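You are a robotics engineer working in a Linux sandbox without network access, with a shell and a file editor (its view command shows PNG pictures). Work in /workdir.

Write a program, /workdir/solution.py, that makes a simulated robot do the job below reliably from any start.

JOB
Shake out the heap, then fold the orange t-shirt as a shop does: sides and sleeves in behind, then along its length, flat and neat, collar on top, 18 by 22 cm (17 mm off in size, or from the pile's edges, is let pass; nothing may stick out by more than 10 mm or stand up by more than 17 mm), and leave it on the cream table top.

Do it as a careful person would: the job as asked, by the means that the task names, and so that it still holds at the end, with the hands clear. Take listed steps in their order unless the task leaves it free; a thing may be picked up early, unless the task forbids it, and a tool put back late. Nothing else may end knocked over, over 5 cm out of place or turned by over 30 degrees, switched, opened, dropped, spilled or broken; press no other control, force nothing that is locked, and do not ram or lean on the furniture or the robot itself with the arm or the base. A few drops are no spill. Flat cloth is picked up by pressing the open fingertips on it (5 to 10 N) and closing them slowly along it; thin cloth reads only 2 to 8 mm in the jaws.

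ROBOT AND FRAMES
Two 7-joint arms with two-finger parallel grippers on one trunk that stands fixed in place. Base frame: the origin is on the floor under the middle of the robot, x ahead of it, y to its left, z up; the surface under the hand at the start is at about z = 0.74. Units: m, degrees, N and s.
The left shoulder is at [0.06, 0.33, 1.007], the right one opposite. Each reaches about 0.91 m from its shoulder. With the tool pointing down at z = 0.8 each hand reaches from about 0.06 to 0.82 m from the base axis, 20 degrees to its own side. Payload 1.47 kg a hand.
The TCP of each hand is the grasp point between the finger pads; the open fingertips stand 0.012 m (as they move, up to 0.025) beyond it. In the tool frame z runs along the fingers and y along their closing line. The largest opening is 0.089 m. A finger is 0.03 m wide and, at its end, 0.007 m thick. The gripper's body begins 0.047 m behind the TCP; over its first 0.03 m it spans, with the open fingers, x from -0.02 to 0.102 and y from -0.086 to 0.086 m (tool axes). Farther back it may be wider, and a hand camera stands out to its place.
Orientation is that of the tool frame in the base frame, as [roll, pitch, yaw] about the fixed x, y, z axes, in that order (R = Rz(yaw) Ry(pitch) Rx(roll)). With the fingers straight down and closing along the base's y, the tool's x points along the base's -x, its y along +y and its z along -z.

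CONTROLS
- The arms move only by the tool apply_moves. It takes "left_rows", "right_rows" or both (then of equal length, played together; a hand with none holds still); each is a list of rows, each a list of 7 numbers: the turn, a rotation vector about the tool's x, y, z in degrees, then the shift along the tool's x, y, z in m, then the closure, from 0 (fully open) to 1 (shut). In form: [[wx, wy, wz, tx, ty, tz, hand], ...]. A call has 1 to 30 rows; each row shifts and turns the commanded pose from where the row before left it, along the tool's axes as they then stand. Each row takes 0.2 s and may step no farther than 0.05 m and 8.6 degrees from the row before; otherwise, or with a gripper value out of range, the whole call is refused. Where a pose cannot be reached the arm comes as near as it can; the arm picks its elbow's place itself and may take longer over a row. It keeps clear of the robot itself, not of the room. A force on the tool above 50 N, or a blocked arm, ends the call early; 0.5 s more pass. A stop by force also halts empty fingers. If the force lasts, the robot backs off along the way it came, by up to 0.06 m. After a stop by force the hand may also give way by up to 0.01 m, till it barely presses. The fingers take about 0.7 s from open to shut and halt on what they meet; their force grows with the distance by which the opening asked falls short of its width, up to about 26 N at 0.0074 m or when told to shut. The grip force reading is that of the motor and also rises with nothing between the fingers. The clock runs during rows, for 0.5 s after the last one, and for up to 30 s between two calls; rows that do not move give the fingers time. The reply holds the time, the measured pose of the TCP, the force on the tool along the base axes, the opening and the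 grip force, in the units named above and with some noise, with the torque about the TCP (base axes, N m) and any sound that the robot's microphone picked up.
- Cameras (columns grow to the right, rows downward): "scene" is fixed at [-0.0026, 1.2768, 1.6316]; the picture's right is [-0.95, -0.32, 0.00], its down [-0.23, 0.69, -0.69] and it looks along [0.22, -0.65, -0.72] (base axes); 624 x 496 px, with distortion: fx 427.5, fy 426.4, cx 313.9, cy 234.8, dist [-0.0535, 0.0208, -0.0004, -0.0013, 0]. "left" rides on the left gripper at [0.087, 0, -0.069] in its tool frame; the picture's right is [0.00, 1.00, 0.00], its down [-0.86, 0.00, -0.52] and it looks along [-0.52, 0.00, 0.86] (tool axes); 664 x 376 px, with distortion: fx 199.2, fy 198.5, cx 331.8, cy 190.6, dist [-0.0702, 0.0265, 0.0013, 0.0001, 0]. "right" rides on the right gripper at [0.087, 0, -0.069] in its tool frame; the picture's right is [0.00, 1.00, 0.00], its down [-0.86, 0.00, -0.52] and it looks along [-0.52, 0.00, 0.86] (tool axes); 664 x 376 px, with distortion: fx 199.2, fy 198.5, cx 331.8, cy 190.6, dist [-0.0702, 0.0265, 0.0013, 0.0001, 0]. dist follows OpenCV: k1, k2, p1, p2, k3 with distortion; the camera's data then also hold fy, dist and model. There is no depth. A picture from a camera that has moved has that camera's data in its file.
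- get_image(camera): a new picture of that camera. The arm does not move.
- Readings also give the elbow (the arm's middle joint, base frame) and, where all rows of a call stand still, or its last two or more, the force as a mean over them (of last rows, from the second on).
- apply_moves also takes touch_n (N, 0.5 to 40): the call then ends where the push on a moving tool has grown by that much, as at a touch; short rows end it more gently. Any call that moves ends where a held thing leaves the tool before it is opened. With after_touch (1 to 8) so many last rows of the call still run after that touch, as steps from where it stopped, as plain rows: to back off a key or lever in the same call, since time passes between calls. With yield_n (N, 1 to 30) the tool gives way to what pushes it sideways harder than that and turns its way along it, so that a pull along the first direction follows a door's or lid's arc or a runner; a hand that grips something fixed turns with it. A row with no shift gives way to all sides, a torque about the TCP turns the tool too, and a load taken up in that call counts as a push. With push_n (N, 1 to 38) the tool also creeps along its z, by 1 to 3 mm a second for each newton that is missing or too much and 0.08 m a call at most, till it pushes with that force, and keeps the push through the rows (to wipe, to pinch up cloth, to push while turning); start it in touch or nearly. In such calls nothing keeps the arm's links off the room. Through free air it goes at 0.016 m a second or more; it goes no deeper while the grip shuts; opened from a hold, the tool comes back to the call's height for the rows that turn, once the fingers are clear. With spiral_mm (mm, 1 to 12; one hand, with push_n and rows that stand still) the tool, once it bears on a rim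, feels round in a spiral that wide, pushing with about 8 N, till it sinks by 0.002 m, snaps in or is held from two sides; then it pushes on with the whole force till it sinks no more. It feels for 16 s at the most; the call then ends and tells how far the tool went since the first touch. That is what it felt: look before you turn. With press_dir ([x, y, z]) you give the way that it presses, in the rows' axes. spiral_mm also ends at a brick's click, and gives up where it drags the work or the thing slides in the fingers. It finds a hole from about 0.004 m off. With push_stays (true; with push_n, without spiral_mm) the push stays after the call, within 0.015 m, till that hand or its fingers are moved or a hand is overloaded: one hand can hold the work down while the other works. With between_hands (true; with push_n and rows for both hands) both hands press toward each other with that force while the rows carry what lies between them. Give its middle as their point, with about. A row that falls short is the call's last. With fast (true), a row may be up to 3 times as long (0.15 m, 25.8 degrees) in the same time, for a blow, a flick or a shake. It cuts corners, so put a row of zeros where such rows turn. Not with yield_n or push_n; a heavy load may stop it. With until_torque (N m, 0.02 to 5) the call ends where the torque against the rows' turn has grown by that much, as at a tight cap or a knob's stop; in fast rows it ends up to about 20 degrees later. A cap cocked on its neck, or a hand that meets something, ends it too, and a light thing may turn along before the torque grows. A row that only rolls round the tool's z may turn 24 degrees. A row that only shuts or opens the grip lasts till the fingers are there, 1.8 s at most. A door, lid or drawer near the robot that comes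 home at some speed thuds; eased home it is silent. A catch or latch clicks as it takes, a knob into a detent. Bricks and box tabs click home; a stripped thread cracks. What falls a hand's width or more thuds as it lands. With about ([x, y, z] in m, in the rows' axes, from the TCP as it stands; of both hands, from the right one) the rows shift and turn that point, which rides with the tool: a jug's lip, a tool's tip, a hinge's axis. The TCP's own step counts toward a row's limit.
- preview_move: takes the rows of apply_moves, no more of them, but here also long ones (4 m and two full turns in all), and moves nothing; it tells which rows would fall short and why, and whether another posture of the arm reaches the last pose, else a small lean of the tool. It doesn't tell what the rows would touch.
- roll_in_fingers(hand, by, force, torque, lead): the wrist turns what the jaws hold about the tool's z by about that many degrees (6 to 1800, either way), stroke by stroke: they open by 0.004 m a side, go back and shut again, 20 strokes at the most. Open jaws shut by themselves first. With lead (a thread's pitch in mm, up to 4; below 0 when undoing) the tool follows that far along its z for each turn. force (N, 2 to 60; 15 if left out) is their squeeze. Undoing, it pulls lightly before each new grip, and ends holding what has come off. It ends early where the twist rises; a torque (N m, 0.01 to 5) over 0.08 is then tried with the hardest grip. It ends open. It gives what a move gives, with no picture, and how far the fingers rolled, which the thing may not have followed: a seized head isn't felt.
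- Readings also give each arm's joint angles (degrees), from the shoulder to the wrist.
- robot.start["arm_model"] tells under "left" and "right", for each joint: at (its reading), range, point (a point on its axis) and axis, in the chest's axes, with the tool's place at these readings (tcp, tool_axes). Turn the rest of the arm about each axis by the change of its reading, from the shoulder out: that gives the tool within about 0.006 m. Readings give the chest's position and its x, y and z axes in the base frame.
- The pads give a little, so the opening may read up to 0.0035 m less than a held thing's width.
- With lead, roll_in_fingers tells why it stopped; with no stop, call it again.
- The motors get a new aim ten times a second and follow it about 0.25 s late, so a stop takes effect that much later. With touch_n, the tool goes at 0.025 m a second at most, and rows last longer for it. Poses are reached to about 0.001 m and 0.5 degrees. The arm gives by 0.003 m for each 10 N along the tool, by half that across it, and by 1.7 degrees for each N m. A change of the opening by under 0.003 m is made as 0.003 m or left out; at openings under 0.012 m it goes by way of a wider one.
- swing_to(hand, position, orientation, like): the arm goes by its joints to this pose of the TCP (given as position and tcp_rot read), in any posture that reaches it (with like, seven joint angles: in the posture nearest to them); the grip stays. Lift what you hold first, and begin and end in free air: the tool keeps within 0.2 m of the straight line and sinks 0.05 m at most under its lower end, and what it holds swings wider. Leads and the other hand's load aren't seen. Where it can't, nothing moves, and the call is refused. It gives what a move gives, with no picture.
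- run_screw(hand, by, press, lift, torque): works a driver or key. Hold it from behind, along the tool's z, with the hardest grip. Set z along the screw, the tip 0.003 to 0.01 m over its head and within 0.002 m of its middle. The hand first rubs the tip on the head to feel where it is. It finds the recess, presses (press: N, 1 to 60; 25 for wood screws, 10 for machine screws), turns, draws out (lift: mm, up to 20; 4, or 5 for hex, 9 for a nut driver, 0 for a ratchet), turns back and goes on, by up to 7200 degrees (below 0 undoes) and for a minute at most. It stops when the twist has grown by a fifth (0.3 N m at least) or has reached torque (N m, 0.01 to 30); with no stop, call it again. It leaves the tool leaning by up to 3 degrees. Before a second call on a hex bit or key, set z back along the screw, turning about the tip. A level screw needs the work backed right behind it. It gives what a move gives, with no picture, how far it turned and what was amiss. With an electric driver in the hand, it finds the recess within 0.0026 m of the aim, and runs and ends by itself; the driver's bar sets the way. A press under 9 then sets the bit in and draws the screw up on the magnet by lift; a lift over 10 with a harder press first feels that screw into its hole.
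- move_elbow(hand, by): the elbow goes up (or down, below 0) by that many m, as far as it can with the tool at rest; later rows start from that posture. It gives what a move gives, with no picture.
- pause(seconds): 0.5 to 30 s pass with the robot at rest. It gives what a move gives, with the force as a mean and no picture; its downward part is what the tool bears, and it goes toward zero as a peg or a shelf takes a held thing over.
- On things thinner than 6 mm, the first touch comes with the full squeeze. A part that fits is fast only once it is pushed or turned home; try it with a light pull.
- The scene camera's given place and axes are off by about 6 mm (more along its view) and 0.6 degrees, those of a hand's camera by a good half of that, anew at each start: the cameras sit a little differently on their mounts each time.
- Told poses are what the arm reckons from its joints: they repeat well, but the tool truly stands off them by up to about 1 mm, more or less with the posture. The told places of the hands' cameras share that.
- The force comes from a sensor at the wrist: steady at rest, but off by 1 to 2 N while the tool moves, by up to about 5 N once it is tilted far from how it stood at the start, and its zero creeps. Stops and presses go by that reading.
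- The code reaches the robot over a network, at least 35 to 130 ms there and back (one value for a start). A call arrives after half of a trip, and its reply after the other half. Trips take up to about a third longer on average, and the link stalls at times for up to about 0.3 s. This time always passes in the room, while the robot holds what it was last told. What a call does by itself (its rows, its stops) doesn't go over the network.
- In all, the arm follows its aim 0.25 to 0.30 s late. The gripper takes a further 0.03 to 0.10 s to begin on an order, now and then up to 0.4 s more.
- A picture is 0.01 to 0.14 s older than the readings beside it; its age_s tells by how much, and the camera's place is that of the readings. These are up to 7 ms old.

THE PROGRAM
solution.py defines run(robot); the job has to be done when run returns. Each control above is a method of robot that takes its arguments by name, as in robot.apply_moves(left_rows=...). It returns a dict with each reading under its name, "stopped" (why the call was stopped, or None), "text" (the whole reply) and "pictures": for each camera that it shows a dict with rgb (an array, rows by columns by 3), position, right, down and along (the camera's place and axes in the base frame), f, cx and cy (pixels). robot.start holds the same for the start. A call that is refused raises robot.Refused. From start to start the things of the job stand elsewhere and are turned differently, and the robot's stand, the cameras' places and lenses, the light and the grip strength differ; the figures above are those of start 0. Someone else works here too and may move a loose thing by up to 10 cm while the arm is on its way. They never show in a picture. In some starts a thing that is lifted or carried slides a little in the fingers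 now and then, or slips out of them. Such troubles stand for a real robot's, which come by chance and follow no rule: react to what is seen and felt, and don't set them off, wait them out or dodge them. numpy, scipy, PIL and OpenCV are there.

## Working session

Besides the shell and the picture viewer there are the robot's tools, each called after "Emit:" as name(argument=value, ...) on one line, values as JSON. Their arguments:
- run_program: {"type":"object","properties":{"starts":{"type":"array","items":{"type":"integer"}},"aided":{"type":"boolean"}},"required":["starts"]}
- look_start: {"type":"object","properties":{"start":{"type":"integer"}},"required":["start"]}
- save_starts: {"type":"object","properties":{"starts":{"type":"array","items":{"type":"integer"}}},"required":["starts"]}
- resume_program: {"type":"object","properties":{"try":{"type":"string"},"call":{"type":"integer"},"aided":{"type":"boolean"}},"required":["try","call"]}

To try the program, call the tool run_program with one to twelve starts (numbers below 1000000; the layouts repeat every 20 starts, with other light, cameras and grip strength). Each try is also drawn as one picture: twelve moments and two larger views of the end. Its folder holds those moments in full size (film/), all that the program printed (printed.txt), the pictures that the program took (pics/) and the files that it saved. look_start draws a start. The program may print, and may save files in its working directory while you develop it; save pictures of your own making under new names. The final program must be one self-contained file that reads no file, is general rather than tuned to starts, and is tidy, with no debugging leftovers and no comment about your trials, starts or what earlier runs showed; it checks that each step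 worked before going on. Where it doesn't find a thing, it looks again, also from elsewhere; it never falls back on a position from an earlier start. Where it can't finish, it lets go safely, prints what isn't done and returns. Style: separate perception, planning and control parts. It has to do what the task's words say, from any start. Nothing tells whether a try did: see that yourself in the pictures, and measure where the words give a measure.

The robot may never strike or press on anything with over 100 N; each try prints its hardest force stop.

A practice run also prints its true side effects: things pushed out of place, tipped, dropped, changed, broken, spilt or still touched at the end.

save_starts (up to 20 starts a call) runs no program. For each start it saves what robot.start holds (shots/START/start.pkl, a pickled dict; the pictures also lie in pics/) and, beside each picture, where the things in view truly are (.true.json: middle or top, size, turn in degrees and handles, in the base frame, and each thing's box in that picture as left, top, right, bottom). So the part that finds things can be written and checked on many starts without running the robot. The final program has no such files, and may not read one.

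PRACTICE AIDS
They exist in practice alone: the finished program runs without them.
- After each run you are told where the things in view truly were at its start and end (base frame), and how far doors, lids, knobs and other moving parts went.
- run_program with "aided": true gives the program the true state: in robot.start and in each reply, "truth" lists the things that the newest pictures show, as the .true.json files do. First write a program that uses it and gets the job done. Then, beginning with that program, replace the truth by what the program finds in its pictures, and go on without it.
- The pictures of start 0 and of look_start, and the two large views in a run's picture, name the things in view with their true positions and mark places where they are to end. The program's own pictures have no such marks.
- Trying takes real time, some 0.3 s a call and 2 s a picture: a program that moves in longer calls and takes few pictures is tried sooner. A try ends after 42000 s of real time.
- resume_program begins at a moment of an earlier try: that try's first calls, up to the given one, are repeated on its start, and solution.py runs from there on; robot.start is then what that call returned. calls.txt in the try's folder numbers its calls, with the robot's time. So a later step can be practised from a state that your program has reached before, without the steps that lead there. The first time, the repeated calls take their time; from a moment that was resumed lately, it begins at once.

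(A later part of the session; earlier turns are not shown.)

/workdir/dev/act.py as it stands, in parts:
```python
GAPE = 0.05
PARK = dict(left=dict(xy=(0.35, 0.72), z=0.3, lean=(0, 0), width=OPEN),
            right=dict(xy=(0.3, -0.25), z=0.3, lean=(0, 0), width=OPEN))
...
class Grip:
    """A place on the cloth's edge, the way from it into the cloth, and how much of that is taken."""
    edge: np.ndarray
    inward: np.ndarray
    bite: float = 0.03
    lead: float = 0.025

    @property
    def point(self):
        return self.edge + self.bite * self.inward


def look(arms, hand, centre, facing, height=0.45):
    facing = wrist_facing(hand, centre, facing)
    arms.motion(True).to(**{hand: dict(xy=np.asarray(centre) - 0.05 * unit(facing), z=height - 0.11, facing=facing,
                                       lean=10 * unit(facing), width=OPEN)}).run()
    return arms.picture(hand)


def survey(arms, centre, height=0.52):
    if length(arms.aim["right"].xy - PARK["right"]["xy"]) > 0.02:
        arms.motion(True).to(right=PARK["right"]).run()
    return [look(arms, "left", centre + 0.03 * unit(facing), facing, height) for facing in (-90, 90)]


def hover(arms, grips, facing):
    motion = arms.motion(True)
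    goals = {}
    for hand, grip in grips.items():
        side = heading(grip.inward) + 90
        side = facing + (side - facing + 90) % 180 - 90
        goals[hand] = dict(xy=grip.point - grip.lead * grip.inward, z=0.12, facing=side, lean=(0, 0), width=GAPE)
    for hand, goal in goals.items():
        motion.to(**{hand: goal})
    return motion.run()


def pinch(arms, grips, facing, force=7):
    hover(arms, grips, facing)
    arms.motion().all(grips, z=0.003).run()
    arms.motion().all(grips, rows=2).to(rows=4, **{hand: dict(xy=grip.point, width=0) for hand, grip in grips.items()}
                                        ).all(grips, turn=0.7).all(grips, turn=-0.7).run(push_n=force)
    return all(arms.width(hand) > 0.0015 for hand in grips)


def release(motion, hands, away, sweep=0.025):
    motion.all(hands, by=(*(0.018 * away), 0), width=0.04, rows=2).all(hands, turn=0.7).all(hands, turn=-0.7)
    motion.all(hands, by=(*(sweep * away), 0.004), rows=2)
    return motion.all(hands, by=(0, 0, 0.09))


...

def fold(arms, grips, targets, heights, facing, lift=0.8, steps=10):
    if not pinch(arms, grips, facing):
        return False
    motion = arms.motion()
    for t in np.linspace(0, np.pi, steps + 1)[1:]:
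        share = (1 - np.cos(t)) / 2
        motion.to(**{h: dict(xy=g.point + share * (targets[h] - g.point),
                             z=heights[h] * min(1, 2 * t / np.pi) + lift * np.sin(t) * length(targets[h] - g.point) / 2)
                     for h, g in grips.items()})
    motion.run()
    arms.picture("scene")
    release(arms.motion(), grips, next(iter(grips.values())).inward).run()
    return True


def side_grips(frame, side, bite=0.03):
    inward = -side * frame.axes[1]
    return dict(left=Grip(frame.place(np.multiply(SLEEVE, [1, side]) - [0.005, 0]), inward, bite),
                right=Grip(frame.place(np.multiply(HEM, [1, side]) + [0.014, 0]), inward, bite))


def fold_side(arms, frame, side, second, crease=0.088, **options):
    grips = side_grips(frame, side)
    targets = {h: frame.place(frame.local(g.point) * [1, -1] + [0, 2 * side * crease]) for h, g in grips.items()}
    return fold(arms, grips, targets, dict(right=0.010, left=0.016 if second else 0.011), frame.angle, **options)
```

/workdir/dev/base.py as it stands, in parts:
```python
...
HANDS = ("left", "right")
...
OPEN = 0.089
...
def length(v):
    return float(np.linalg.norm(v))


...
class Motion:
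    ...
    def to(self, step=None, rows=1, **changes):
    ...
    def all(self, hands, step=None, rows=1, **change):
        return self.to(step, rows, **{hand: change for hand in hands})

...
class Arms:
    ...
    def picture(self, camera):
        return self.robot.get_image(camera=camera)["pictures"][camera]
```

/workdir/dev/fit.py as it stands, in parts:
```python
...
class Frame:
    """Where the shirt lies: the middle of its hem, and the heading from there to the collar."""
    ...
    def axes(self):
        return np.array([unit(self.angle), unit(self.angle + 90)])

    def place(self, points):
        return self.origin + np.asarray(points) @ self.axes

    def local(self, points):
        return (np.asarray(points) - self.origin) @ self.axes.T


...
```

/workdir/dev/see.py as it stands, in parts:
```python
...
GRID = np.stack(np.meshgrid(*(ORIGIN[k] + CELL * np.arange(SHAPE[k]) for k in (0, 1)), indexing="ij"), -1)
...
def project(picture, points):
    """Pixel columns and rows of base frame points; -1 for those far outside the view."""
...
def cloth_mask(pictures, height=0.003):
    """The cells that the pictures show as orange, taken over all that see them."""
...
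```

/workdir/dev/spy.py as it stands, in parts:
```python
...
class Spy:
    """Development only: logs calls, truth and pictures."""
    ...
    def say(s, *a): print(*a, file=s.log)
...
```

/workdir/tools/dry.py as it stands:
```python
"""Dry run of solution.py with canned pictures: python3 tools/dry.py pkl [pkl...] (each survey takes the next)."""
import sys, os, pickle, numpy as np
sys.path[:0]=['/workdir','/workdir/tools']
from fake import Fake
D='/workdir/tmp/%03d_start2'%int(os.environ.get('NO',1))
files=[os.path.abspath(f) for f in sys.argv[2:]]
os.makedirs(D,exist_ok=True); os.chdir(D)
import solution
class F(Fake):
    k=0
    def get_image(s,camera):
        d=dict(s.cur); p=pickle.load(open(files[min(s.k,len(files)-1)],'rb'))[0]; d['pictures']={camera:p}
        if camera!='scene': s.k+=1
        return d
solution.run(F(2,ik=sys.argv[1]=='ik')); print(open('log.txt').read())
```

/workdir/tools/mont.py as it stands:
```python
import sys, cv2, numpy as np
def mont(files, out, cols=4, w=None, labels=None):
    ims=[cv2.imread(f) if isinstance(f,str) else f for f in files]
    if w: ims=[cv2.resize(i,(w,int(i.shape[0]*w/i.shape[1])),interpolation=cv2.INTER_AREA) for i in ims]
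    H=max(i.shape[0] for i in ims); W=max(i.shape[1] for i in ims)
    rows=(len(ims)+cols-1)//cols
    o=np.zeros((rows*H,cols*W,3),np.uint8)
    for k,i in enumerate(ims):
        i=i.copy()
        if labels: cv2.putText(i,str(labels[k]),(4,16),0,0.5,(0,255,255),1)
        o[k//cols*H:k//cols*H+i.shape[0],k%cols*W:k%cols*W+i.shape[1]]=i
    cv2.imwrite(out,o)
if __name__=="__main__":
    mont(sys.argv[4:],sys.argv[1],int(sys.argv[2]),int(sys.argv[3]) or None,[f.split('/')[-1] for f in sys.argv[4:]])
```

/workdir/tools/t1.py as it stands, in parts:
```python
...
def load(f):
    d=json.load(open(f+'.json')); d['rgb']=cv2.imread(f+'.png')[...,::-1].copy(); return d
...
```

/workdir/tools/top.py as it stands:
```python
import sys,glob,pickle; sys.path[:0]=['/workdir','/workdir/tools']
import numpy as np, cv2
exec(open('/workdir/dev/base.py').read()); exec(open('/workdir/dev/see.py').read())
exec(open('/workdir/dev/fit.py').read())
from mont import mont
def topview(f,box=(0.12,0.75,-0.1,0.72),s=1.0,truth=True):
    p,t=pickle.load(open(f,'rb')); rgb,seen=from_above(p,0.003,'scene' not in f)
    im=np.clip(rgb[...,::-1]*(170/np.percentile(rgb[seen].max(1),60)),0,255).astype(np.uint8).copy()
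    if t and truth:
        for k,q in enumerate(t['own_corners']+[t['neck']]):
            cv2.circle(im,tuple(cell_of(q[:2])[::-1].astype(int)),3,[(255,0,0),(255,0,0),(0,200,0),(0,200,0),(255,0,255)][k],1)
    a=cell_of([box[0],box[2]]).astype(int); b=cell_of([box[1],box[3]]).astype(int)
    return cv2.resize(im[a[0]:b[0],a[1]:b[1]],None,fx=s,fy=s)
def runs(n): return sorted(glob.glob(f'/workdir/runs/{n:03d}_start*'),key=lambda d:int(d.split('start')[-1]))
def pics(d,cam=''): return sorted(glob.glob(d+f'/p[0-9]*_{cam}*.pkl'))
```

```bash
cd /workdir; cp dev/act.py dev/act_v1.py; python3 - <<'E'
s=open('dev/act.py').read()
s=s.replace('''    bite: float = 0.03
    lead: float = 0.025
''','''    bite: float = 0.03
    lead: float = 0.025
    lean: tuple = (0, 0)
''').replace("facing=side, lean=(0, 0), width=GAPE)","facing=side, lean=grip.lean, width=GAPE)")
a=s.index('def fold(arms'); b=s.index('def side_grips')
s=s[:a]+'''def fold(arms, grips, targets, heights, facing, lift=0.8, steps=10, sweep=0.025):
    if not pinch(arms, grips, facing):
        return False
    for part in np.array_split(np.linspace(0, np.pi, steps + 1)[1:], [int(0.6 * steps)]):
        motion = arms.motion()
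        for t in part:
            share = (1 - np.cos(t)) / 2
            motion.to(**{h: dict(xy=g.point + share * (targets[h] - g.point), lean=g.lean,
                                 z=heights[h] * min(1, 2 * t / np.pi) + lift * np.sin(t) * length(targets[h] - g.point) / 2)
                         for h, g in grips.items()})
        motion.run()
        arms.picture("scene")
        for hand in grips: arms.picture(hand)
    release(arms.motion(), grips, next(iter(grips.values())).inward, sweep).run()
    return True


'''+s[b:]
s=s.replace("dict(right=0.010, left=0.016 if second else 0.011)","dict(right=0.011, left=0.014 if second else 0.009)")
s+='''

def slide(arms, frame, goal, at=0.03):
    """Presses the right hand's fingertips on the strip's hem and draws it along into the frame `goal`."""
    arms.motion(True).to(right=dict(xy=frame.place([at, 0]), z=0.1, facing=frame.angle, lean=(0, 0), width=OPEN)).run()
    arms.motion().to(right=dict(z=-0.006)).run()
    arms.motion().to(rows=3, right={}).to(step=0.02, right=dict(xy=goal.place([at, 0]), facing=goal.angle)).run(push_n=4)
    arms.motion().to(right=dict(z=0.1)).run()


def fold_length(arms, frame, bite=0.04, over=0.004, splay=8, **options):
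    grips = {hand: Grip(frame.place([0.422, 0.07 * side]), -frame.axes[0], bite, lean=-splay * side * frame.axes[1])
             for hand, side in (("left", 1), ("right", -1))}
    targets = {h: frame.place(frame.local(g.point) * [-1, 1] + [0.43 - over, 0]) for h, g in grips.items()}
    return fold(arms, grips, targets, dict(left=0.018, right=0.018), frame.angle - 90, steps=14, **options)
'''
open('dev/act.py','w').write(s)
E
cat > dev/exp7.py <<'E'


def strip_frame(mask, guess):
    cells = GRID[mask]
    centre, (w, h), turn = cv2.minAreaRect(cells.astype(np.float32))
    angle = turn if w > h else turn + 90
    angle = guess + (angle - guess + 90) % 180 - 90
    frame = Frame(np.array(centre), angle)
    for _ in range(2):
        loc = frame.local(cells)
        us = np.arange(-0.18, 0.18, 0.01)
        sides = np.array([[loc[abs(loc[:, 0] - u) < 0.005, 1].min(), loc[abs(loc[:, 0] - u) < 0.005, 1].max()] for u in us])
        slope, mid = np.polyfit(us, sides.mean(1), 1)
        frame = Frame(frame.place([0, mid]), frame.angle + np.degrees(slope))
    loc = frame.local(cells)
    hem = np.median([loc[abs(loc[:, 1] - v) < 0.003, 0].min() for v in np.arange(-0.07, 0.071, 0.01)])
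    return Frame(frame.place([hem, 0]), frame.angle), loc[:, 0].max() - hem, np.diff(sides).ravel()[[2, 17, -3]]

def seen(a, spy, centre=(0.46, 0.27), height=0.52):
    pics = survey(a, np.array(centre), height); a.picture('scene')
    return cloth_mask(pics)

def body(spy, P):
    a = Arms(spy)
    if P['from'] <= 80:
        fold_side(a, Frame(np.array([0.3712, 0.0833]), 72.38), -1, True, sweep=0.015)
        mask = seen(a, spy, (0.44, 0.28), 0.45)
        frame, l, w = strip_frame(mask, 70); spy.say('strip', frame, l, w)
    slide(a, frame, Frame(np.array([0.305, -0.10]), 75.0))
    mask = seen(a, spy, (0.37, 0.11), 0.42)
    frame, l, w = strip_frame(mask, 70); spy.say('strip', frame, l, w)
    fold_length(a, frame, lift=0.6)
    seen(a, spy, frame.place([0.11, 0]), 0.32)

def run(robot):
    no = int(os.getcwd().split('/')[-1][:3])
    spy = Spy(robot, 75*60); P = {'from': 80}; spy.say(P, time.time())
    try: body(spy, P)
    except TimeoutError: spy.say('timeout')
E
tools/build.sh dev/base.py dev/see.py dev/fit.py dev/act.py dev/spy.py dev/exp7.py
python3 - <<'E'
import sys; sys.path.insert(0,'/workdir')
import solution as S, pickle, numpy as np
pics=[pickle.load(open(f'/workdir/runs/016_start2/{f}.pkl','rb'))[0] for f in ('p026_left','p028_left')]
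m=S.cloth_mask(pics); print(S.strip_frame(m,70))
m=S.cloth_mask(pics,0.008); print(S.strip_frame(m,70))
E
NO=18 python3 tools/dry.py ik runs/016_start2/p026_left.pkl | cut -c1-200
```

```text
built
(Frame(origin=array([0.3582286 , 0.08686955]), angle=np.float64(69.73360431199079)), np.float64(0.430485812993133), array([0.17344706, 0.18025854, 0.17136815]))
(Frame(origin=array([0.35927129, 0.08881738]), angle=np.float64(69.74233705406446)), np.float64(0.42572043445030294), array([0.17067654, 0.1790754 , 0.16920271]))
   !! reach right 10 [0.492 0.244 0.936] 0.014 2.3 [50. 65.  6. 23.  0. 92. 46.]
   !! reach right 12 [0.569 0.441 0.884] 0.133 19.4 [53. 73.  8. 23.  0. 66. 76.]
   !! reach right 0 [0.569 0.441 0.845] 0.132 18.8 [53. 76.  8. 23. -0. 64. 76.]
   !! reach right 2 [0.569 0.441 0.767] 0.134 18.0 [53. 82.  8. 23. -0. 59. 75.]
   !! reach right 0 [0.569 0.441 0.767] 0.134 18.0 [53. 82.  8. 23. -0. 59. 75.]
   !! reach right 2 [0.567 0.435 0.767] 0.13 17.6 [53. 82.  8. 23. -0. 60. 75.]
   !! reach right 4 [0.562 0.424 0.767] 0.121 16.6 [53. 82.  8. 23. -0. 61. 75.]
   !! reach right 6 [0.56  0.418 0.767] 0.117 16.2 [53. 82.  8. 23. -0. 62. 74.]
   !! reach right 7 [0.56  0.418 0.767] 0.117 16.2 [53. 82.  8. 23. -0. 62. 75.]
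   !! reach right 0 [0.559 0.414 0.789] 0.113 16.0 [53. 80.  8. 23. -0. 64. 75.]
   !! reach right 2 [0.555 0.406 0.794] 0.078 9.9 [53. 81.  8. 23. -0. 55. 74.]
   !! reach right 4 [0.551 0.399 0.798] 0.044 4.7 [53. 83.  9. 23. -0. 45. 72.]
   !! reach right 6 [0.547 0.393 0.8  ] 0.012 0.9 [52. 86. 11. 23. -0. 33. 70.]
   !! reach right 10 [0.54  0.379 0.811] 0.009 0.3 [ 52. 101. -65.  -3.  82.  28.  63.]
   !! reach right 12 [0.537 0.369 0.828] 0.006 0.5 [ 50.  96. -72.  -3.  85.  43.  67.]
   !! reach right 14 [0.53  0.346 0.849] 0.007 0.8 [ 50.  91. -73.  -3.  84.  58.  69.]
   !! reach right 16 [0.521 0.319 0.866] 0.005 0.6 [ 49.  86. -74.  -3.  84.  71.  70.]
   !! reach right 18 [0.504 0.271 0.88 ] 0.007 1.1 [ 47.  82. -74.  -3.  83.  86.  71.]
   !! reach right 20 [0.487 0.222 0.881] 0.009 1.4 [ 46.  80. -75.  -3.  83.  99.  70.]
   !! reach right 0 [0.476 0.19  0.873] 0.011 1.9 [ 45.  80. -75.  -3.  83. 105.  69.]
   !! reach right 2 [0.456 0.135 0.845] 0.045 7.4 [ 43.  82. -76.  -3.  83. 109.  67.]
   !! reach right 4 [0.445 0.105 0.805] 0.065 10.7 [ 42.  86. -76.  -3.  83. 109.  66.]
   !! reach right 5 [0.443 0.101 0.782] 0.068 11.2 [ 41.  88. -76.  -3.  83. 108.  65.]
   !! reach right 0 [0.44  0.092 0.782] 0.073 11.9 [ 41.  88. -76.  -3.  83. 108.  65.]
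   !! reach right 2 [0.437 0.084 0.782] 0.077 12.7 [ 41.  88. -76.  -3.  83. 109.  64.]
   !! reach right 4 [0.433 0.072 0.784] 0.084 13.7 [ 40.  87. -76.  -3.  83. 111.  64.]
   !! reach right 6 [0.428 0.06  0.831] 0.088 14.3 [ 39.  82. -76.  -3.  83. 116.  64.]
   !! reach right 7 [0.428 0.06  0.876] 0.083 13.4 [ 39.  78. -76.  -3.  84. 120.  64.]
   !! reach right 0 [ 0.396 -0.017  0.923] 0.124 18.6 [ 36.  71. -78.  -3.  84. 131.  61.]
   !! reach right 2 [ 0.332 -0.172  1.017] 0.196 22.9 [ 24.  53. -82.  -3.  86. 152.  49.]
   !! reach right 3 [ 0.3   -0.25   1.064] 0.217 21.3 [ 13.  41. -84.  -3.  87. 160.  37.]
{'from': 80} 1798540468.8654635
1 apply 12r 0/3.0 t3.0 l[0.7, 0.309, 0.884] F[0.0, 0.0, 0.0] w50.0 r[0.519, 0.051, 0.884] F[0.0, 0.0, 0.0] w50.0  
2 apply 3r 0/1.2 t4.2 l[0.7, 0.309, 0.767] F[0.0, 0.0, 0.0] w50.0 r[0.519, 0.051, 0.767] F[0.0, 0.0, 0.0] w50.0  
3 apply 8r 0/2.2 t6.4 l[0.676, 0.317, 0.767] F[0.0, 0.0, 0.0] w4.0 r[0.496, 0.058, 0.767] F[0.0, 0.0, 0.0] w4.0  
4 apply 6r 0/1.8 t8.2 l[0.511, 0.369, 0.879] F[0.0, 0.0, 0.0] w4.0 r[0.448, 0.074, 0.804] F[0.0, 0.0, 0.0] w4.0  
5 pic scene [[0.663, 0.384, 0.741], [0.591, 0.375, 0.741], [0.534, 0.477, 0.741], [0.639, 0.302, 0.741]] [0.5, 0.401, 0.745] 0.851 0.2
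6 pic left [[0.663, 0.384, 0.741], [0.591, 0.375, 0.741], [0.534, 0.477, 0.741], [0.639, 0.302, 0.741]] [0.5, 0.401, 0.745] 0.851 0.2
7 pic right [[0.663, 0.384, 0.741], [0.591, 0.375, 0.741], [0.534, 0.477, 0.741], [0.639, 0.302, 0.741]] [0.5, 0.401, 0.745] 0.851 0.2
8 apply 4r 0/1.4 t9.6 l[0.425, 0.397, 0.778] F[0.0, 0.0, 0.0] w4.0 r[0.423, 0.082, 0.775] F[0.0, 0.0, 0.0] w4.0  
9 pic scene [[0.663, 0.384, 0.741], [0.591, 0.375, 0.741], [0.534, 0.477, 0.741], [0.639, 0.302, 0.741]] [0.5, 0.401, 0.745] 0.851 0.2
10 pic left [[0.663, 0.384, 0.741], [0.591, 0.375, 0.741], [0.534, 0.477, 0.741], [0.639, 0.302, 0.741]] [0.5, 0.401, 0.745] 0.851 0.2
11 pic right [[0.663, 0.384, 0.741], [0.591, 0.375, 0.741], [0.534, 0.477, 0.741], [0.639, 0.302, 0.741]] [0.5, 0.401, 0.745] 0.851 0.2
12 apply 8r 0/2.2 t11.8 l[0.393, 0.407, 0.872] F[0.0, 0.0, 0.0] w40.0 r[0.392, 0.092, 0.869] F[0.0, 0.0, 0.0] w40.0  
13 apply 4r 0/1.4 t13.2 r[0.3, -0.25, 1.064] F[0.0, 0.0, 0.0] w89.0  
14 apply 8r 0/2.2 t15.4 l[0.44, 0.304, 1.104] F[0.0, 0.0, 0.0] w89.0  
15 pic left [[0.663, 0.384, 0.741], [0.591, 0.375, 0.741], [0.534, 0.477, 0.741], [0.639, 0.302, 0.741]] [0.5, 0.401, 0.745] 0.851 0.2
16 apply 9r 0/2.4 t17.8 l[0.44, 0.256, 1.104] F[0.0, 0.0, 0.0] w89.0  
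17 pic left [[0.663, 0.384, 0.741], [0.591, 0.375, 0.741], [0.534, 0.477, 0.741], [0.639, 0.302, 0.741]] [0.5, 0.401, 0.745] 0.851 0.2
18 pic scene [[0.663, 0.384, 0.741], [0.591, 0.375, 0.741], [0.534, 0.477, 0.741], [0.639, 0.302, 0.741]] [0.5, 0.401, 0.745] 0.851 0.2
strip Frame(origin=array([0.35920817, 0.08460628]), angle=np.float64(69.77731173387002)) 0.42966158822499767 [0.17324664 0.18045924 0.17087748]
19 apply 4r 0/1.4 t19.2 r[0.37, 0.113, 0.864] F[0.0, 0.0, 0.0] w89.0  
20 apply 3r 0/1.2 t20.4 r[0.37, 0.113, 0.758] F[0.0, 0.0, 0.0] w89.0  
21 apply 13r 0/3.2 t23.6 r[0.313, -0.071, 0.758] F[0.0, 0.0, 0.0] w89.0  
22 apply 3r 0/1.2 t24.8 r[0.313, -0.071, 0.864] F[0.0, 0.0, 0.0] w89.0  
23 apply 3r 0/1.2 t26.0 r[0.3, -0.25, 1.064] F[0.0, 0.0, 0.0] w89.0  
24 apply 9r 0/2.4 t28.4 l[0.37, 0.134, 1.074] F[0.0, 0.0, 0.0] w89.0  
25 pic left [[0.663, 0.384, 0.741], [0.591, 0.375, 0.741], [0.534, 0.477, 0.741], [0.639, 0.302, 0.741]] [0.5, 0.401, 0.745] 0.851 0.2
26 apply 9r 0/2.4 t30.8 l[0.37, 0.086, 1.074] F[0.0, 0.0, 0.0] w89.0  
27 pic left [[0.663, 0.384, 0.741], [0.591, 0.375, 0.741], [0.534, 0.477, 0.741], [0.639, 0.302, 0.741]] [0.5, 0.401, 0.745] 0.851 0.2
28 pic scene [[0.663, 0.384, 0.741], [0.591, 0.375, 0.741], [0.534, 0.477, 0.741], [0.639, 0.302, 0.741]] [0.5, 0.401, 0.745] 0.851 0.2
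strip Frame(origin=array([0.35920817, 0.08460628]), angle=np.float64(69.77731173387002)) 0.42966158822499767 [0.17324664 0.18045924 0.17087748]
29 apply 13r 1/3.2 t34.0 l[0.431, 0.492, 0.884] F[0.0, 0.0, 0.0] w50.0 r[0.569, 0.441, 0.884] F[0.0, 0.0, 0.0] w50.0  
30 apply 3r 0/1.2 t35.2 l[0.431, 0.492, 0.767] F[0.0, 0.0, 0.0] w50.0 r[0.569, 0.441, 0.767] F[0.0, 0.0, 0.0] w50.0  
31 apply 8r 0/2.2 t37.4 l[0.422, 0.468, 0.767] F[0.0, 0.0, 0.0] w4.0 r[0.56, 0.418, 0.767] F[0.0, 0.0, 0.0] w4.0  
32 apply 21r 1/4.8 t42.2 l[0.351, 0.275, 0.881] F[0.0, 0.0, 0.0] w4.0 r[0.487, 0.222, 0.881] F[0.0, 0.0, 0.0] w4.0  
33 pic scene [[0.663, 0.384, 0.741], [0.591, 0.375, 0.741], [0.534, 0.477, 0.741], [0.639, 0.302, 0.741]] [0.5, 0.401, 0.745] 0.851 0.2
34 pic left [[0.663, 0.384, 0.741], [0.591, 0.375, 0.741], [0.534, 0.477, 0.741], [0.639, 0.302, 0.741]] [0.5, 0.401, 0.745] 0.851 0.2
35 pic right [[0.663, 0.384, 0.741], [0.591, 0.375, 0.741], [0.534, 0.477, 0.741], [0.639, 0.302, 0.741]] [0.5, 0.401, 0.745] 0.851 0.2
36 apply 6r 0/1.8 t44.0 l[0.306, 0.151, 0.782] F[0.0, 0.0, 0.0] w4.0 r[0.443, 0.1, 0.782] F[0.0, 0.0, 0.0] w4.0  
37 pic scene [[0.663, 0.384, 0.741], [0.591, 0.375, 0.741], [0.534, 0.477, 0.741], [0.639, 0.302, 0.741]] [0.5, 0.401, 0.745] 0.851 0.2
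38 pic left [[0.663, 0.384, 0.741], [0.591, 0.375, 0.741], [0.534, 0.477, 0.741], [0.639, 0.302, 0.741]] [0.5, 0.401, 0.745] 0.851 0.2
39 pic right [[0.663, 0.384, 0.741], [0.591, 0.375, 0.741], [0.534, 0.477, 0.741], [0.639, 0.302, 0.741]] [0.5, 0.401, 0.745] 0.851 0.2
40 apply 8r 0/2.2 t46.2 l[0.291, 0.111, 0.876] F[0.0, 0.0, 0.0] w40.0 r[0.428, 0.06, 0.876] F[0.0, 0.0, 0.0] w40.0  
41 apply 4r 0/1.4 t47.6 r[0.3, -0.25, 1.064] F[0.0, 0.0, 0.0] w89.0  
42 apply 4r 0/1.4 t49.0 l[0.397, 0.212, 0.974] F[0.0, 0.0, 0.0] w89.0  
43 pic left [[0.663, 0.384, 0.741], [0.591, 0.375, 0.741], [0.534, 0.477, 0.741], [0.639, 0.302, 0.741]] [0.5, 0.401, 0.745] 0.851 0.2
44 apply 9r 0/2.4 t51.4 l[0.397, 0.164, 0.974] F[0.0, 0.0, 0.0] w89.0  
45 pic left [[0.663, 0.384, 0.741], [0.591, 0.375, 0.741], [0.534, 0.477, 0.741], [0.639, 0.302, 0.741]] [0.5, 0.401, 0.745] 0.851 0.2
46 pic scene [[0.663, 0.384, 0.741], [0.591, 0.375, 0.741], [0.534, 0.477, 0.741], [0.639, 0.302, 0.741]] [0.5, 0.401, 0.745] 0.851 0.2
```

```bash
cd /workdir; ls runs | tail -3; tail -30 solution.py | head -24
```

```text
015_start2
016_start2
017_start14
        us = np.arange(-0.18, 0.18, 0.01)
        sides = np.array([[loc[abs(loc[:, 0] - u) < 0.005, 1].min(), loc[abs(loc[:, 0] - u) < 0.005, 1].max()] for u in us])
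        slope, mid = np.polyfit(us, sides.mean(1), 1)
        frame = Frame(frame.place([0, mid]), frame.angle + np.degrees(slope))
    loc = frame.local(cells)
    hem = np.median([loc[abs(loc[:, 1] - v) < 0.003, 0].min() for v in np.arange(-0.07, 0.071, 0.01)])
    return Frame(frame.place([hem, 0]), frame.angle), loc[:, 0].max() - hem, np.diff(sides).ravel()[[2, 17, -3]]

def seen(a, spy, centre=(0.46, 0.27), height=0.52):
    pics = survey(a, np.array(centre), height); a.picture('scene')
    return cloth_mask(pics)

def body(spy, P):
    a = Arms(spy)
    if P['from'] <= 80:
        fold_side(a, Frame(np.array([0.3712, 0.0833]), 72.38), -1, True, sweep=0.015)
        mask = seen(a, spy, (0.44, 0.28), 0.45)
        frame, l, w = strip_frame(mask, 70); spy.say('strip', frame, l, w)
    slide(a, frame, Frame(np.array([0.305, -0.10]), 75.0))
    mask = seen(a, spy, (0.37, 0.11), 0.42)
    frame, l, w = strip_frame(mask, 70); spy.say('strip', frame, l, w)
    fold_length(a, frame, lift=0.6)
    seen(a, spy, frame.place([0.11, 0]), 0.32)
```

Emit:
resume_program(try="016_start2", call=80, aided=true)

```text
start 2: the program ran to its end; ended at 191 s after 46 calls; force stops 0; side effects: none; picture: runs/018_start2/film.png
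truly, at the start (base frame, m): cream table top top [0.597, 0.378, 0.74], turned 90.0 degrees; orange t-shirt middle [0.584, 0.379, 0.772], its own corners (two of the hem, then the upper outer ends) [[0.663, 0.384, 0.741], [0.591, 0.375, 0.741], [0.534, 0.477, 0.741], [0.639, 0.302, 0.741]], the middle of its top edge [0.5, 0.401, 0.745], 20% lying open; shallow tiffin tin middle [0.487, -0.322, 0.763], turned 90.0 degrees; shallow tiffin tin middle [0.632, -0.322, 0.763], turned 90.0 degrees; laundry tub middle [0.77, 0.052, 0.775], turned -69.0 degrees
truly, at the end (base frame, m): cream table top top [0.597, 0.378, 0.74], turned 90.0 degrees; orange t-shirt middle [0.344, 0.004, 0.753], its own corners (two of the hem, then the upper outer ends) [[0.354, -0.094, 0.754], [0.304, -0.078, 0.746], [0.391, -0.027, 0.758], [0.321, 0.002, 0.745]], the middle of its top edge [0.322, -0.057, 0.77], 25% lying open; shallow tiffin tin middle [0.487, -0.322, 0.763], turned 90.0 degrees; shallow tiffin tin middle [0.487, -0.462, 0.763], turned 90.0 degrees
```

```bash
cd /workdir; cut -c1-220 runs/018_start2/log.txt; python3 - <<'E'
exec(open('tools/top.py').read())
d='runs/018_start2/'
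ims=[topview(d+f,(0.18,0.62,-0.16,0.54),1.7) for f in ('p015_left.pkl','p025_left.pkl','p043_left.pkl','p045_left.pkl')]
cv2.imwrite('tmp/a.png',np.vstack([np.hstack(ims[:2]),np.hstack(ims[2:])]))
mont([pickle.load(open(d+f'{f}.pkl','rb'))[0]['rgb'][...,::-1].copy() for f in ('p034_left','p035_right','p038_left','p039_right','p037_scene','p046_scene')],'tmp/b.png',2)
E
```

```text
{'from': 80} 1798540912.5254357
1 apply 8r 6/2.4 t136.4 l[0.7, 0.309, 0.884] F[0.6, -0.1, -0.4] w50.2 r[0.52, 0.052, 0.885] F[-0.3, -0.4, 0.4] w50.5 
2 apply 3r 16/2.0 t138.4 l[0.7, 0.309, 0.768] F[-0.5, -0.2, -0.6] w50.2 r[0.52, 0.051, 0.769] F[-0.4, 0.2, 0.3] w50.5 
3 apply 8r 38/2.3 t140.7 l[0.679, 0.317, 0.767] F[0.5, -0.5, 7.1] w2.3 r[0.497, 0.06, 0.767] F[1.5, -0.5, 7.7] w3.3 
4 apply 6r 35/1.8 t142.5 l[0.509, 0.369, 0.874] F[-0.2, -0.5, -0.3] w2.3 r[0.447, 0.073, 0.799] F[-0.1, -0.2, 0.3] w3.3 
5 pic scene [[0.442, 0.059, 0.774], [0.353, 0.092, 0.747], [0.53, 0.369, 0.747], [0.512, 0.375, 0.85]] [0.506, 0.481, 0.742] 0.861 0.56
6 pic left [[0.442, 0.059, 0.774], [0.353, 0.092, 0.747], [0.53, 0.369, 0.747], [0.512, 0.376, 0.85]] [0.506, 0.481, 0.742] 0.861 0.56
7 pic right [[0.442, 0.059, 0.774], [0.353, 0.092, 0.747], [0.53, 0.369, 0.746], [0.512, 0.376, 0.85]] [0.506, 0.481, 0.742] 0.861 0.56
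8 apply 4r 27/1.6 t144.1 l[0.425, 0.397, 0.779] F[0.4, -0.2, -0.1] w2.3 r[0.423, 0.081, 0.776] F[-0.1, -0.2, 0.5] w3.3 
9 pic scene [[0.419, 0.067, 0.75], [0.353, 0.092, 0.747], [0.527, 0.37, 0.755], [0.427, 0.403, 0.754]] [0.506, 0.481, 0.742] 0.771 0.51
10 pic left [[0.419, 0.067, 0.75], [0.353, 0.092, 0.747], [0.527, 0.37, 0.755], [0.427, 0.402, 0.754]] [0.506, 0.481, 0.742] 0.771 0.51
11 pic right [[0.419, 0.067, 0.75], [0.353, 0.092, 0.747], [0.527, 0.37, 0.755], [0.427, 0.402, 0.754]] [0.506, 0.481, 0.742] 0.771 0.51
12 apply 8r 36/3.2 t147.3 l[0.393, 0.406, 0.871] F[0.2, 0.0, -0.4] w39.9 r[0.393, 0.092, 0.868] F[0.0, -0.2, 0.0] w39.6 
13 apply 4r 4/1.5 t148.8 r[0.298, -0.25, 1.064] F[0.0, -0.3, 0.7] w88.4 
14 apply 8r 8/3.0 t151.8 l[0.438, 0.304, 1.104] F[-0.4, -0.1, -0.5] w88.8 
15 pic left [[0.409, 0.071, 0.752], [0.353, 0.092, 0.747], [0.529, 0.37, 0.753], [0.42, 0.401, 0.757]] [0.506, 0.481, 0.742] 0.768 0.52
16 apply 9r 7/2.5 t154.3 l[0.44, 0.257, 1.104] F[0.1, 0.2, 0.0] w88.8 
17 pic left [[0.409, 0.071, 0.752], [0.353, 0.092, 0.747], [0.529, 0.37, 0.753], [0.42, 0.401, 0.757]] [0.506, 0.481, 0.742] 0.768 0.52
18 pic scene [[0.409, 0.071, 0.752], [0.353, 0.092, 0.747], [0.529, 0.37, 0.753], [0.42, 0.401, 0.757]] [0.506, 0.481, 0.742] 0.768 0.52
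strip Frame(origin=array([0.37196007, 0.08057277]), angle=np.float64(72.25534892989877)) 0.4333149103741275 [0.18149412 0.17905544 0.17463615]
19 apply 4r 6/2.6 t156.9 r[0.382, 0.109, 0.865] F[-0.1, -0.4, 0.1] w88.4 
20 apply 3r 9/1.2 t158.1 r[0.38, 0.108, 0.759] F[-0.4, -0.2, 1.1] w88.4 
21 apply 13r 69/3.2 t161.3 r[0.313, -0.07, 0.757] F[0.8, 1.0, 5.6] w88.8 
22 apply 3r 20/2.1 t163.4 r[0.312, -0.07, 0.862] F[-0.1, -0.5, 0.2] w88.4 
23 apply 3r 4/1.2 t164.6 r[0.3, -0.25, 1.064] F[0.2, 0.4, 0.2] w88.4 
24 apply 9r 6/2.4 t167.0 l[0.369, 0.134, 1.074] F[-0.8, 0.0, -0.4] w88.8 
25 pic left [[0.343, -0.106, 0.753], [0.287, -0.087, 0.747], [0.456, 0.199, 0.753], [0.346, 0.227, 0.757]] [0.431, 0.311, 0.742] 0.768 0.52
26 apply 9r 6/2.5 t169.5 l[0.37, 0.086, 1.074] F[0.2, 0.1, -0.2] w88.8 
27 pic left [[0.343, -0.106, 0.753], [0.287, -0.087, 0.747], [0.456, 0.199, 0.753], [0.346, 0.227, 0.757]] [0.431, 0.311, 0.742] 0.768 0.52
28 pic scene [[0.343, -0.106, 0.753], [0.287, -0.087, 0.747], [0.456, 0.199, 0.753], [0.346, 0.227, 0.757]] [0.431, 0.311, 0.742] 0.768 0.52
strip Frame(origin=array([ 0.30759907, -0.09758614]), angle=np.float64(73.9689166305776)) 0.4360538417072073 [0.18077473 0.17856719 0.1747225 ]
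29 apply 11r 9/3.6 t173.1 l[0.35, 0.314, 0.884] F[-0.6, -0.2, -0.2] w50.5 r[0.487, 0.269, 0.884] F[0.2, -0.1, -0.1] w49.5 
30 apply 3r 9/1.2 t174.3 l[0.35, 0.314, 0.768] F[-0.5, -0.7, 1.1] w50.5 r[0.488, 0.268, 0.771] F[-0.6, -1.7, 5.6] w50.5 
31 apply 8r 47/2.2 t176.5 l[0.345, 0.29, 0.769] F[0.1, 1.9, 9.6] w5.0 r[0.48, 0.248, 0.769] F[-0.2, 0.2, 9.0] w2.3 
32 apply 9r 59/2.4 t178.9 l[0.282, 0.09, 0.877] F[0.2, -0.4, 0.0] w5.0 r[0.426, 0.05, 0.876] F[-0.6, -0.2, -0.1] w2.3 
33 pic scene [[0.355, -0.095, 0.753], [0.298, -0.076, 0.747], [0.412, 0.061, 0.796], [0.337, 0.029, 0.765]] [0.359, 0.083, 0.854] 0.88 0.3
34 pic left [[0.355, -0.095, 0.753], [0.298, -0.076, 0.747], [0.412, 0.061, 0.796], [0.337, 0.029, 0.765]] [0.359, 0.083, 0.853] 0.88 0.3
35 pic right [[0.355, -0.095, 0.753], [0.298, -0.076, 0.747], [0.412, 0.061, 0.797], [0.334, 0.03, 0.766]] [0.359, 0.083, 0.853] 0.88 0.3
36 apply 6r 47/2.1 t181.0 l[0.25, -0.034, 0.782] F[-0.2, -0.6, 2.0] w5.0 r[0.39, -0.076, 0.782] F[-0.6, -0.3, 2.4] w2.3 
37 pic scene [[0.354, -0.093, 0.755], [0.298, -0.078, 0.747], [0.389, -0.028, 0.757], [0.319, 0.0, 0.745]] [0.325, -0.044, 0.768] 0.786 0.25
38 pic left [[0.354, -0.093, 0.755], [0.298, -0.078, 0.747], [0.389, -0.028, 0.757], [0.319, 0.0, 0.745]] [0.325, -0.044, 0.768] 0.786 0.25
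39 pic right [[0.354, -0.093, 0.755], [0.298, -0.078, 0.747], [0.389, -0.028, 0.757], [0.319, 0.0, 0.745]] [0.325, -0.044, 0.768] 0.786 0.25
40 apply 8r 56/2.4 t183.4 l[0.237, -0.076, 0.875] F[-0.3, -0.1, -0.6] w39.9 r[0.378, -0.118, 0.876] F[0.4, -0.9, 0.2] w39.9 
41 apply 2r 13/1.9 t185.3 r[0.302, -0.247, 1.065] F[0.0, -0.5, 0.1] w88.8 
42 apply 4r 6/2.2 t187.5 l[0.337, 0.031, 0.974] F[-0.2, -0.2, -0.5] w88.8 
43 pic left [[0.354, -0.094, 0.754], [0.304, -0.078, 0.746], [0.391, -0.027, 0.758], [0.321, 0.002, 0.745]] [0.322, -0.057, 0.77] 0.788 0.25
44 apply 9r 8/3.5 t191.0 l[0.339, -0.015, 0.974] F[0.4, -0.3, -0.2] w88.8 
45 pic left [[0.354, -0.094, 0.754], [0.304, -0.078, 0.746], [0.391, -0.027, 0.758], [0.321, 0.002, 0.745]] [0.322, -0.057, 0.77] 0.788 0.25
46 pic scene [[0.354, -0.094, 0.754], [0.304, -0.078, 0.746], [0.391, -0.027, 0.758], [0.321, 0.002, 0.745]] [0.322, -0.057, 0.77] 0.788 0.25
```

View /workdir/tmp/a.png

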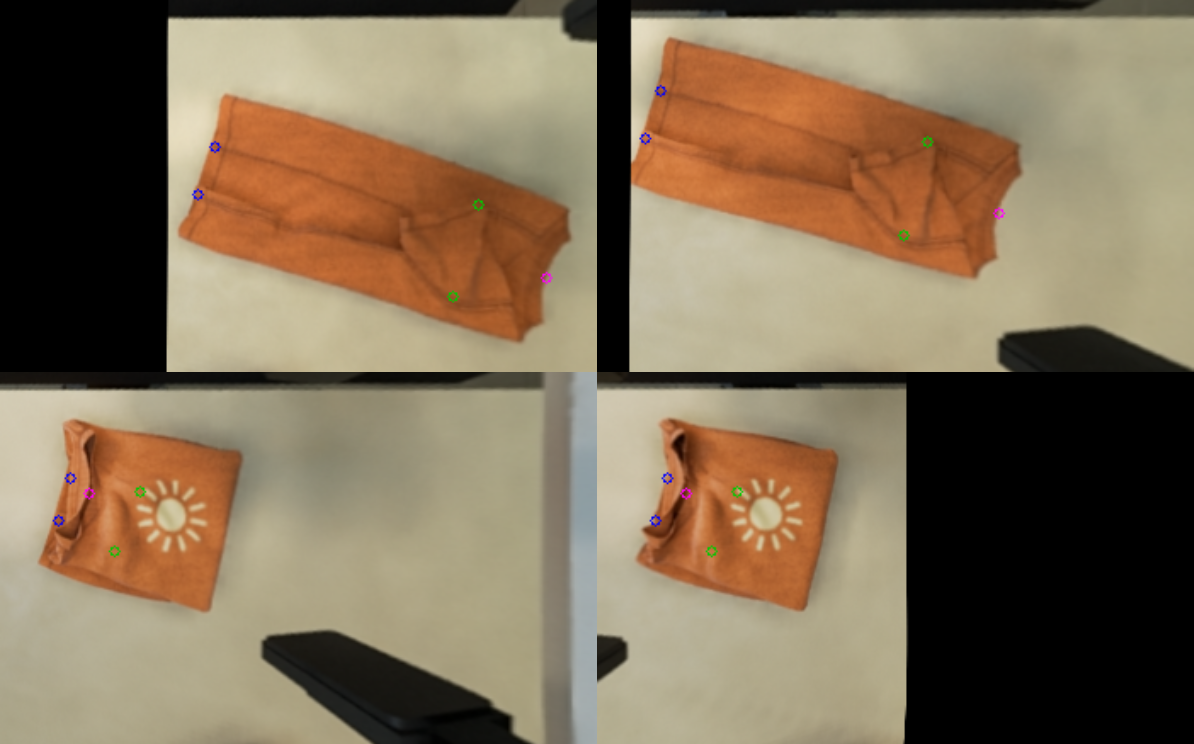

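View /workdir/tmp/b.png

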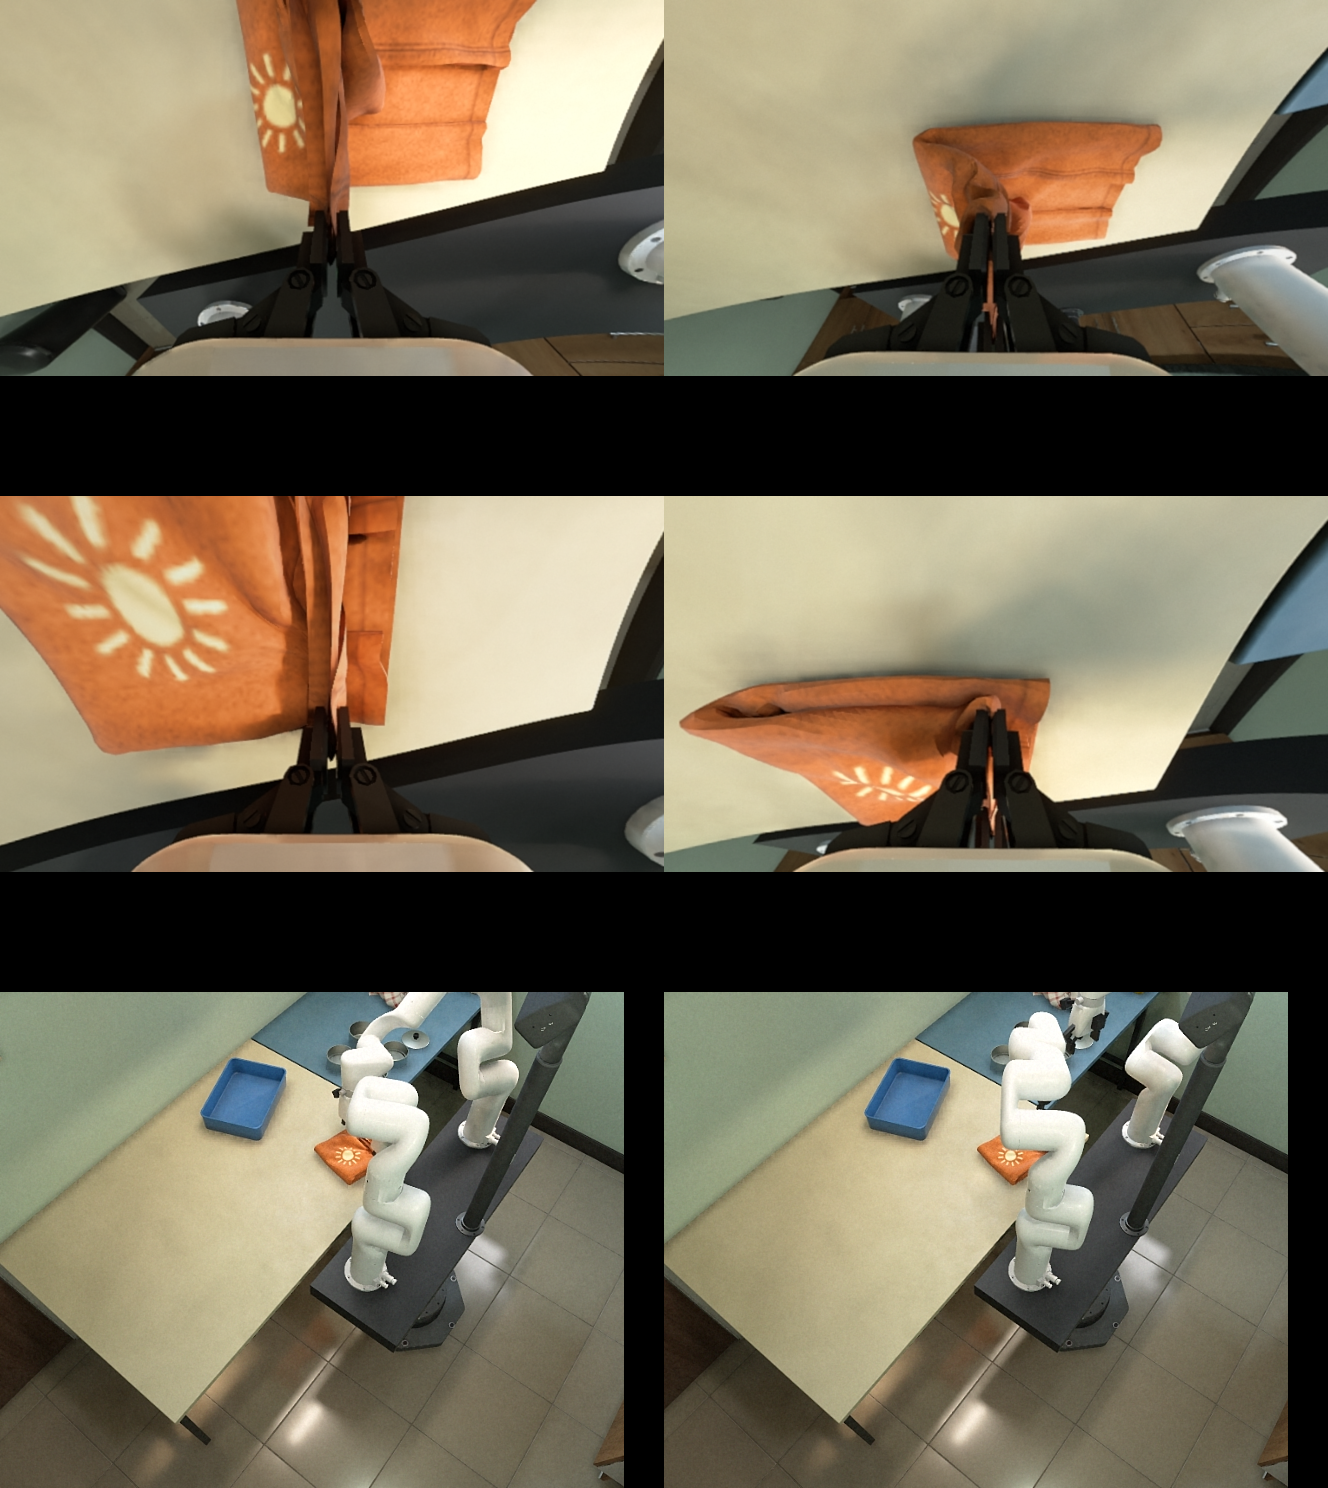

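```bash
cd /workdir; python3 - <<'E'
exec(open('tools/top.py').read())
d='runs/018_start2/'
ims=[]
for f in ('p043_left','p045_left'):
    p,t=pickle.load(open(d+f'{f}.pkl','rb')); im=p['rgb'][...,::-1].copy()
    u,v=project(p,np.array([[0.344,0.004,0.75]])); u,v=int(u[0]),int(v[0])
    ims.append(cv2.resize(im[max(v-100,0):v+100,u-100:u+100],None,fx=3.2,fy=3.2,interpolation=cv2.INTER_CUBIC))
mont(ims,'tmp/b.png',2); print(t)
E
```

```text
{'name': 'orange t-shirt', 'centre': [0.344, 0.004, 0.753], 'corners': [[0.242, -0.086, 0.758], [0.402, -0.116, 0.742], [0.453, 0.076, 0.755], [0.274, 0.11, 0.749]], 'top_z': 0.788, 'own_corners': [[0.354, -0.094, 0.754], [0.304, -0.078, 0.746], [0.391, -0.027, 0.758], [0.321, 0.002, 0.745]], 'lies_open': 0.25, 'neck': [0.322, -0.057, 0.77]}
```

View /workdir/tmp/b.png

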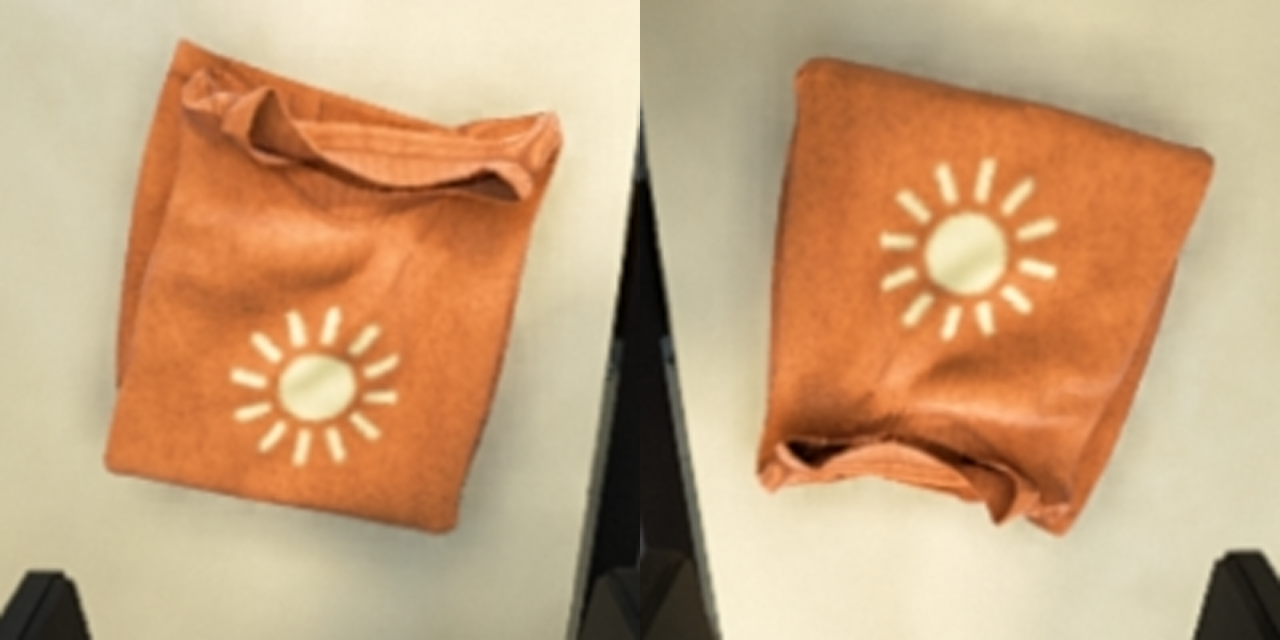

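```bash
cd /workdir; grep -n -A4 "def fingertip" dev/base_v1.py; sed -n 115,122p runs/018_start2/calls.txt
cat > dev/exp8.py <<'E'


def raised(width):
    """How much higher the fingertips stand at this opening than when shut."""
    return float(np.interp(width, [0, 0.02, 0.04, 0.05, 0.06, 0.07, 0.08, 0.089], [0, 0, 0.0016, 0.003, 0.0047, 0.0068, 0.0094, 0.0123]))

def seen(a, spy, centre=(0.46, 0.27), height=0.52):
    pics = survey(a, np.array(centre), height); a.picture('scene')
    return cloth_mask(pics)

def body(spy, P):
    a = Arms(spy)
    frame = Frame(np.array([0.3076, -0.0976]), 73.97); w = -frame.axes[0]
    H = HANDS
    if P == 0:
        m = a.motion().all(H, by=(*(0.010*w), 0.008), width=0.03, rows=2).all(H, turn=0.7).all(H, turn=-0.7)
        m.all(H, by=(*(0.02*w), 0), rows=2).all(H, by=(*(0.02*w), -0.008), rows=2).all(H, by=(*(0.015*w), 0), rows=2).all(H, by=(0, 0, 0.09)).run()
    if P == 1:
        m = a.motion().all(H, by=(*(0.008*w), 0.003), width=0.03, rows=2).all(H, turn=0.7).all(H, turn=-0.7).all(H, by=(0, 0, 0.05))
        m.all(H, by=(*(-0.04*w), 0), width=0, rows=2).all(H, z=0.018).run()
        a.picture('left')
        m = a.motion()
        for k in range(1, 7):
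            m.all(H, by=(*(0.007*w), 0), z=0.018-raised(0.014*k), width=0.014*k)
        m.all(H, turn=0.7).all(H, turn=-0.7).run()
        a.picture('left')
        a.motion().all(H, by=(0, 0, 0.09)).run()
    a.picture('left'); a.picture('right')
    a.motion(True).to(right=PARK['right']).run()
    look(a, 'left', frame.place([0.11, 0]), 90, 0.3); a.picture('scene')

def run(robot):
    no = int(os.getcwd().split('/')[-1][:3])
    spy = Spy(robot, 75*60); P = no-19; spy.say(P, time.time())
    try: body(spy, P)
    except TimeoutError: spy.say('timeout')
E
tools/build.sh dev/base.py dev/see.py dev/fit.py dev/act.py dev/spy.py dev/exp8.py; NO=19 python3 tools/dry.py no runs/016_start2/p026_left.pkl | cut -c1-100 | tail -3;  NO=20 python3 tools/dry.py no runs/016_start2/p026_left.pkl | cut -c1-100 | tail -3
```

```text
34:def fingertip(width):
35-    """How far the fingertips stand beyond the TCP at this opening."""
36-    return np.sqrt(0.055 ** 2 - (width / 2 - 0.009) ** 2) - 0.030
37-
38-
115 179.1 s get_image
116 181.0 s apply_moves
117 181.0 s get_image
118 181.1 s get_image
119 181.2 s get_image
120 183.4 s apply_moves
121 185.3 s apply_moves
122 187.5 s apply_moves
built
6 pic left [[0.663, 0.384, 0.741], [0.591, 0.375, 0.741], [0.534, 0.477, 0.741], [0.639, 0.302, 0.74
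7 pic scene [[0.663, 0.384, 0.741], [0.591, 0.375, 0.741], [0.534, 0.477, 0.741], [0.639, 0.302, 0.7

10 pic left [[0.663, 0.384, 0.741], [0.591, 0.375, 0.741], [0.534, 0.477, 0.741], [0.639, 0.302, 0.7
11 pic scene [[0.663, 0.384, 0.741], [0.591, 0.375, 0.741], [0.534, 0.477, 0.741], [0.639, 0.302, 0.
```

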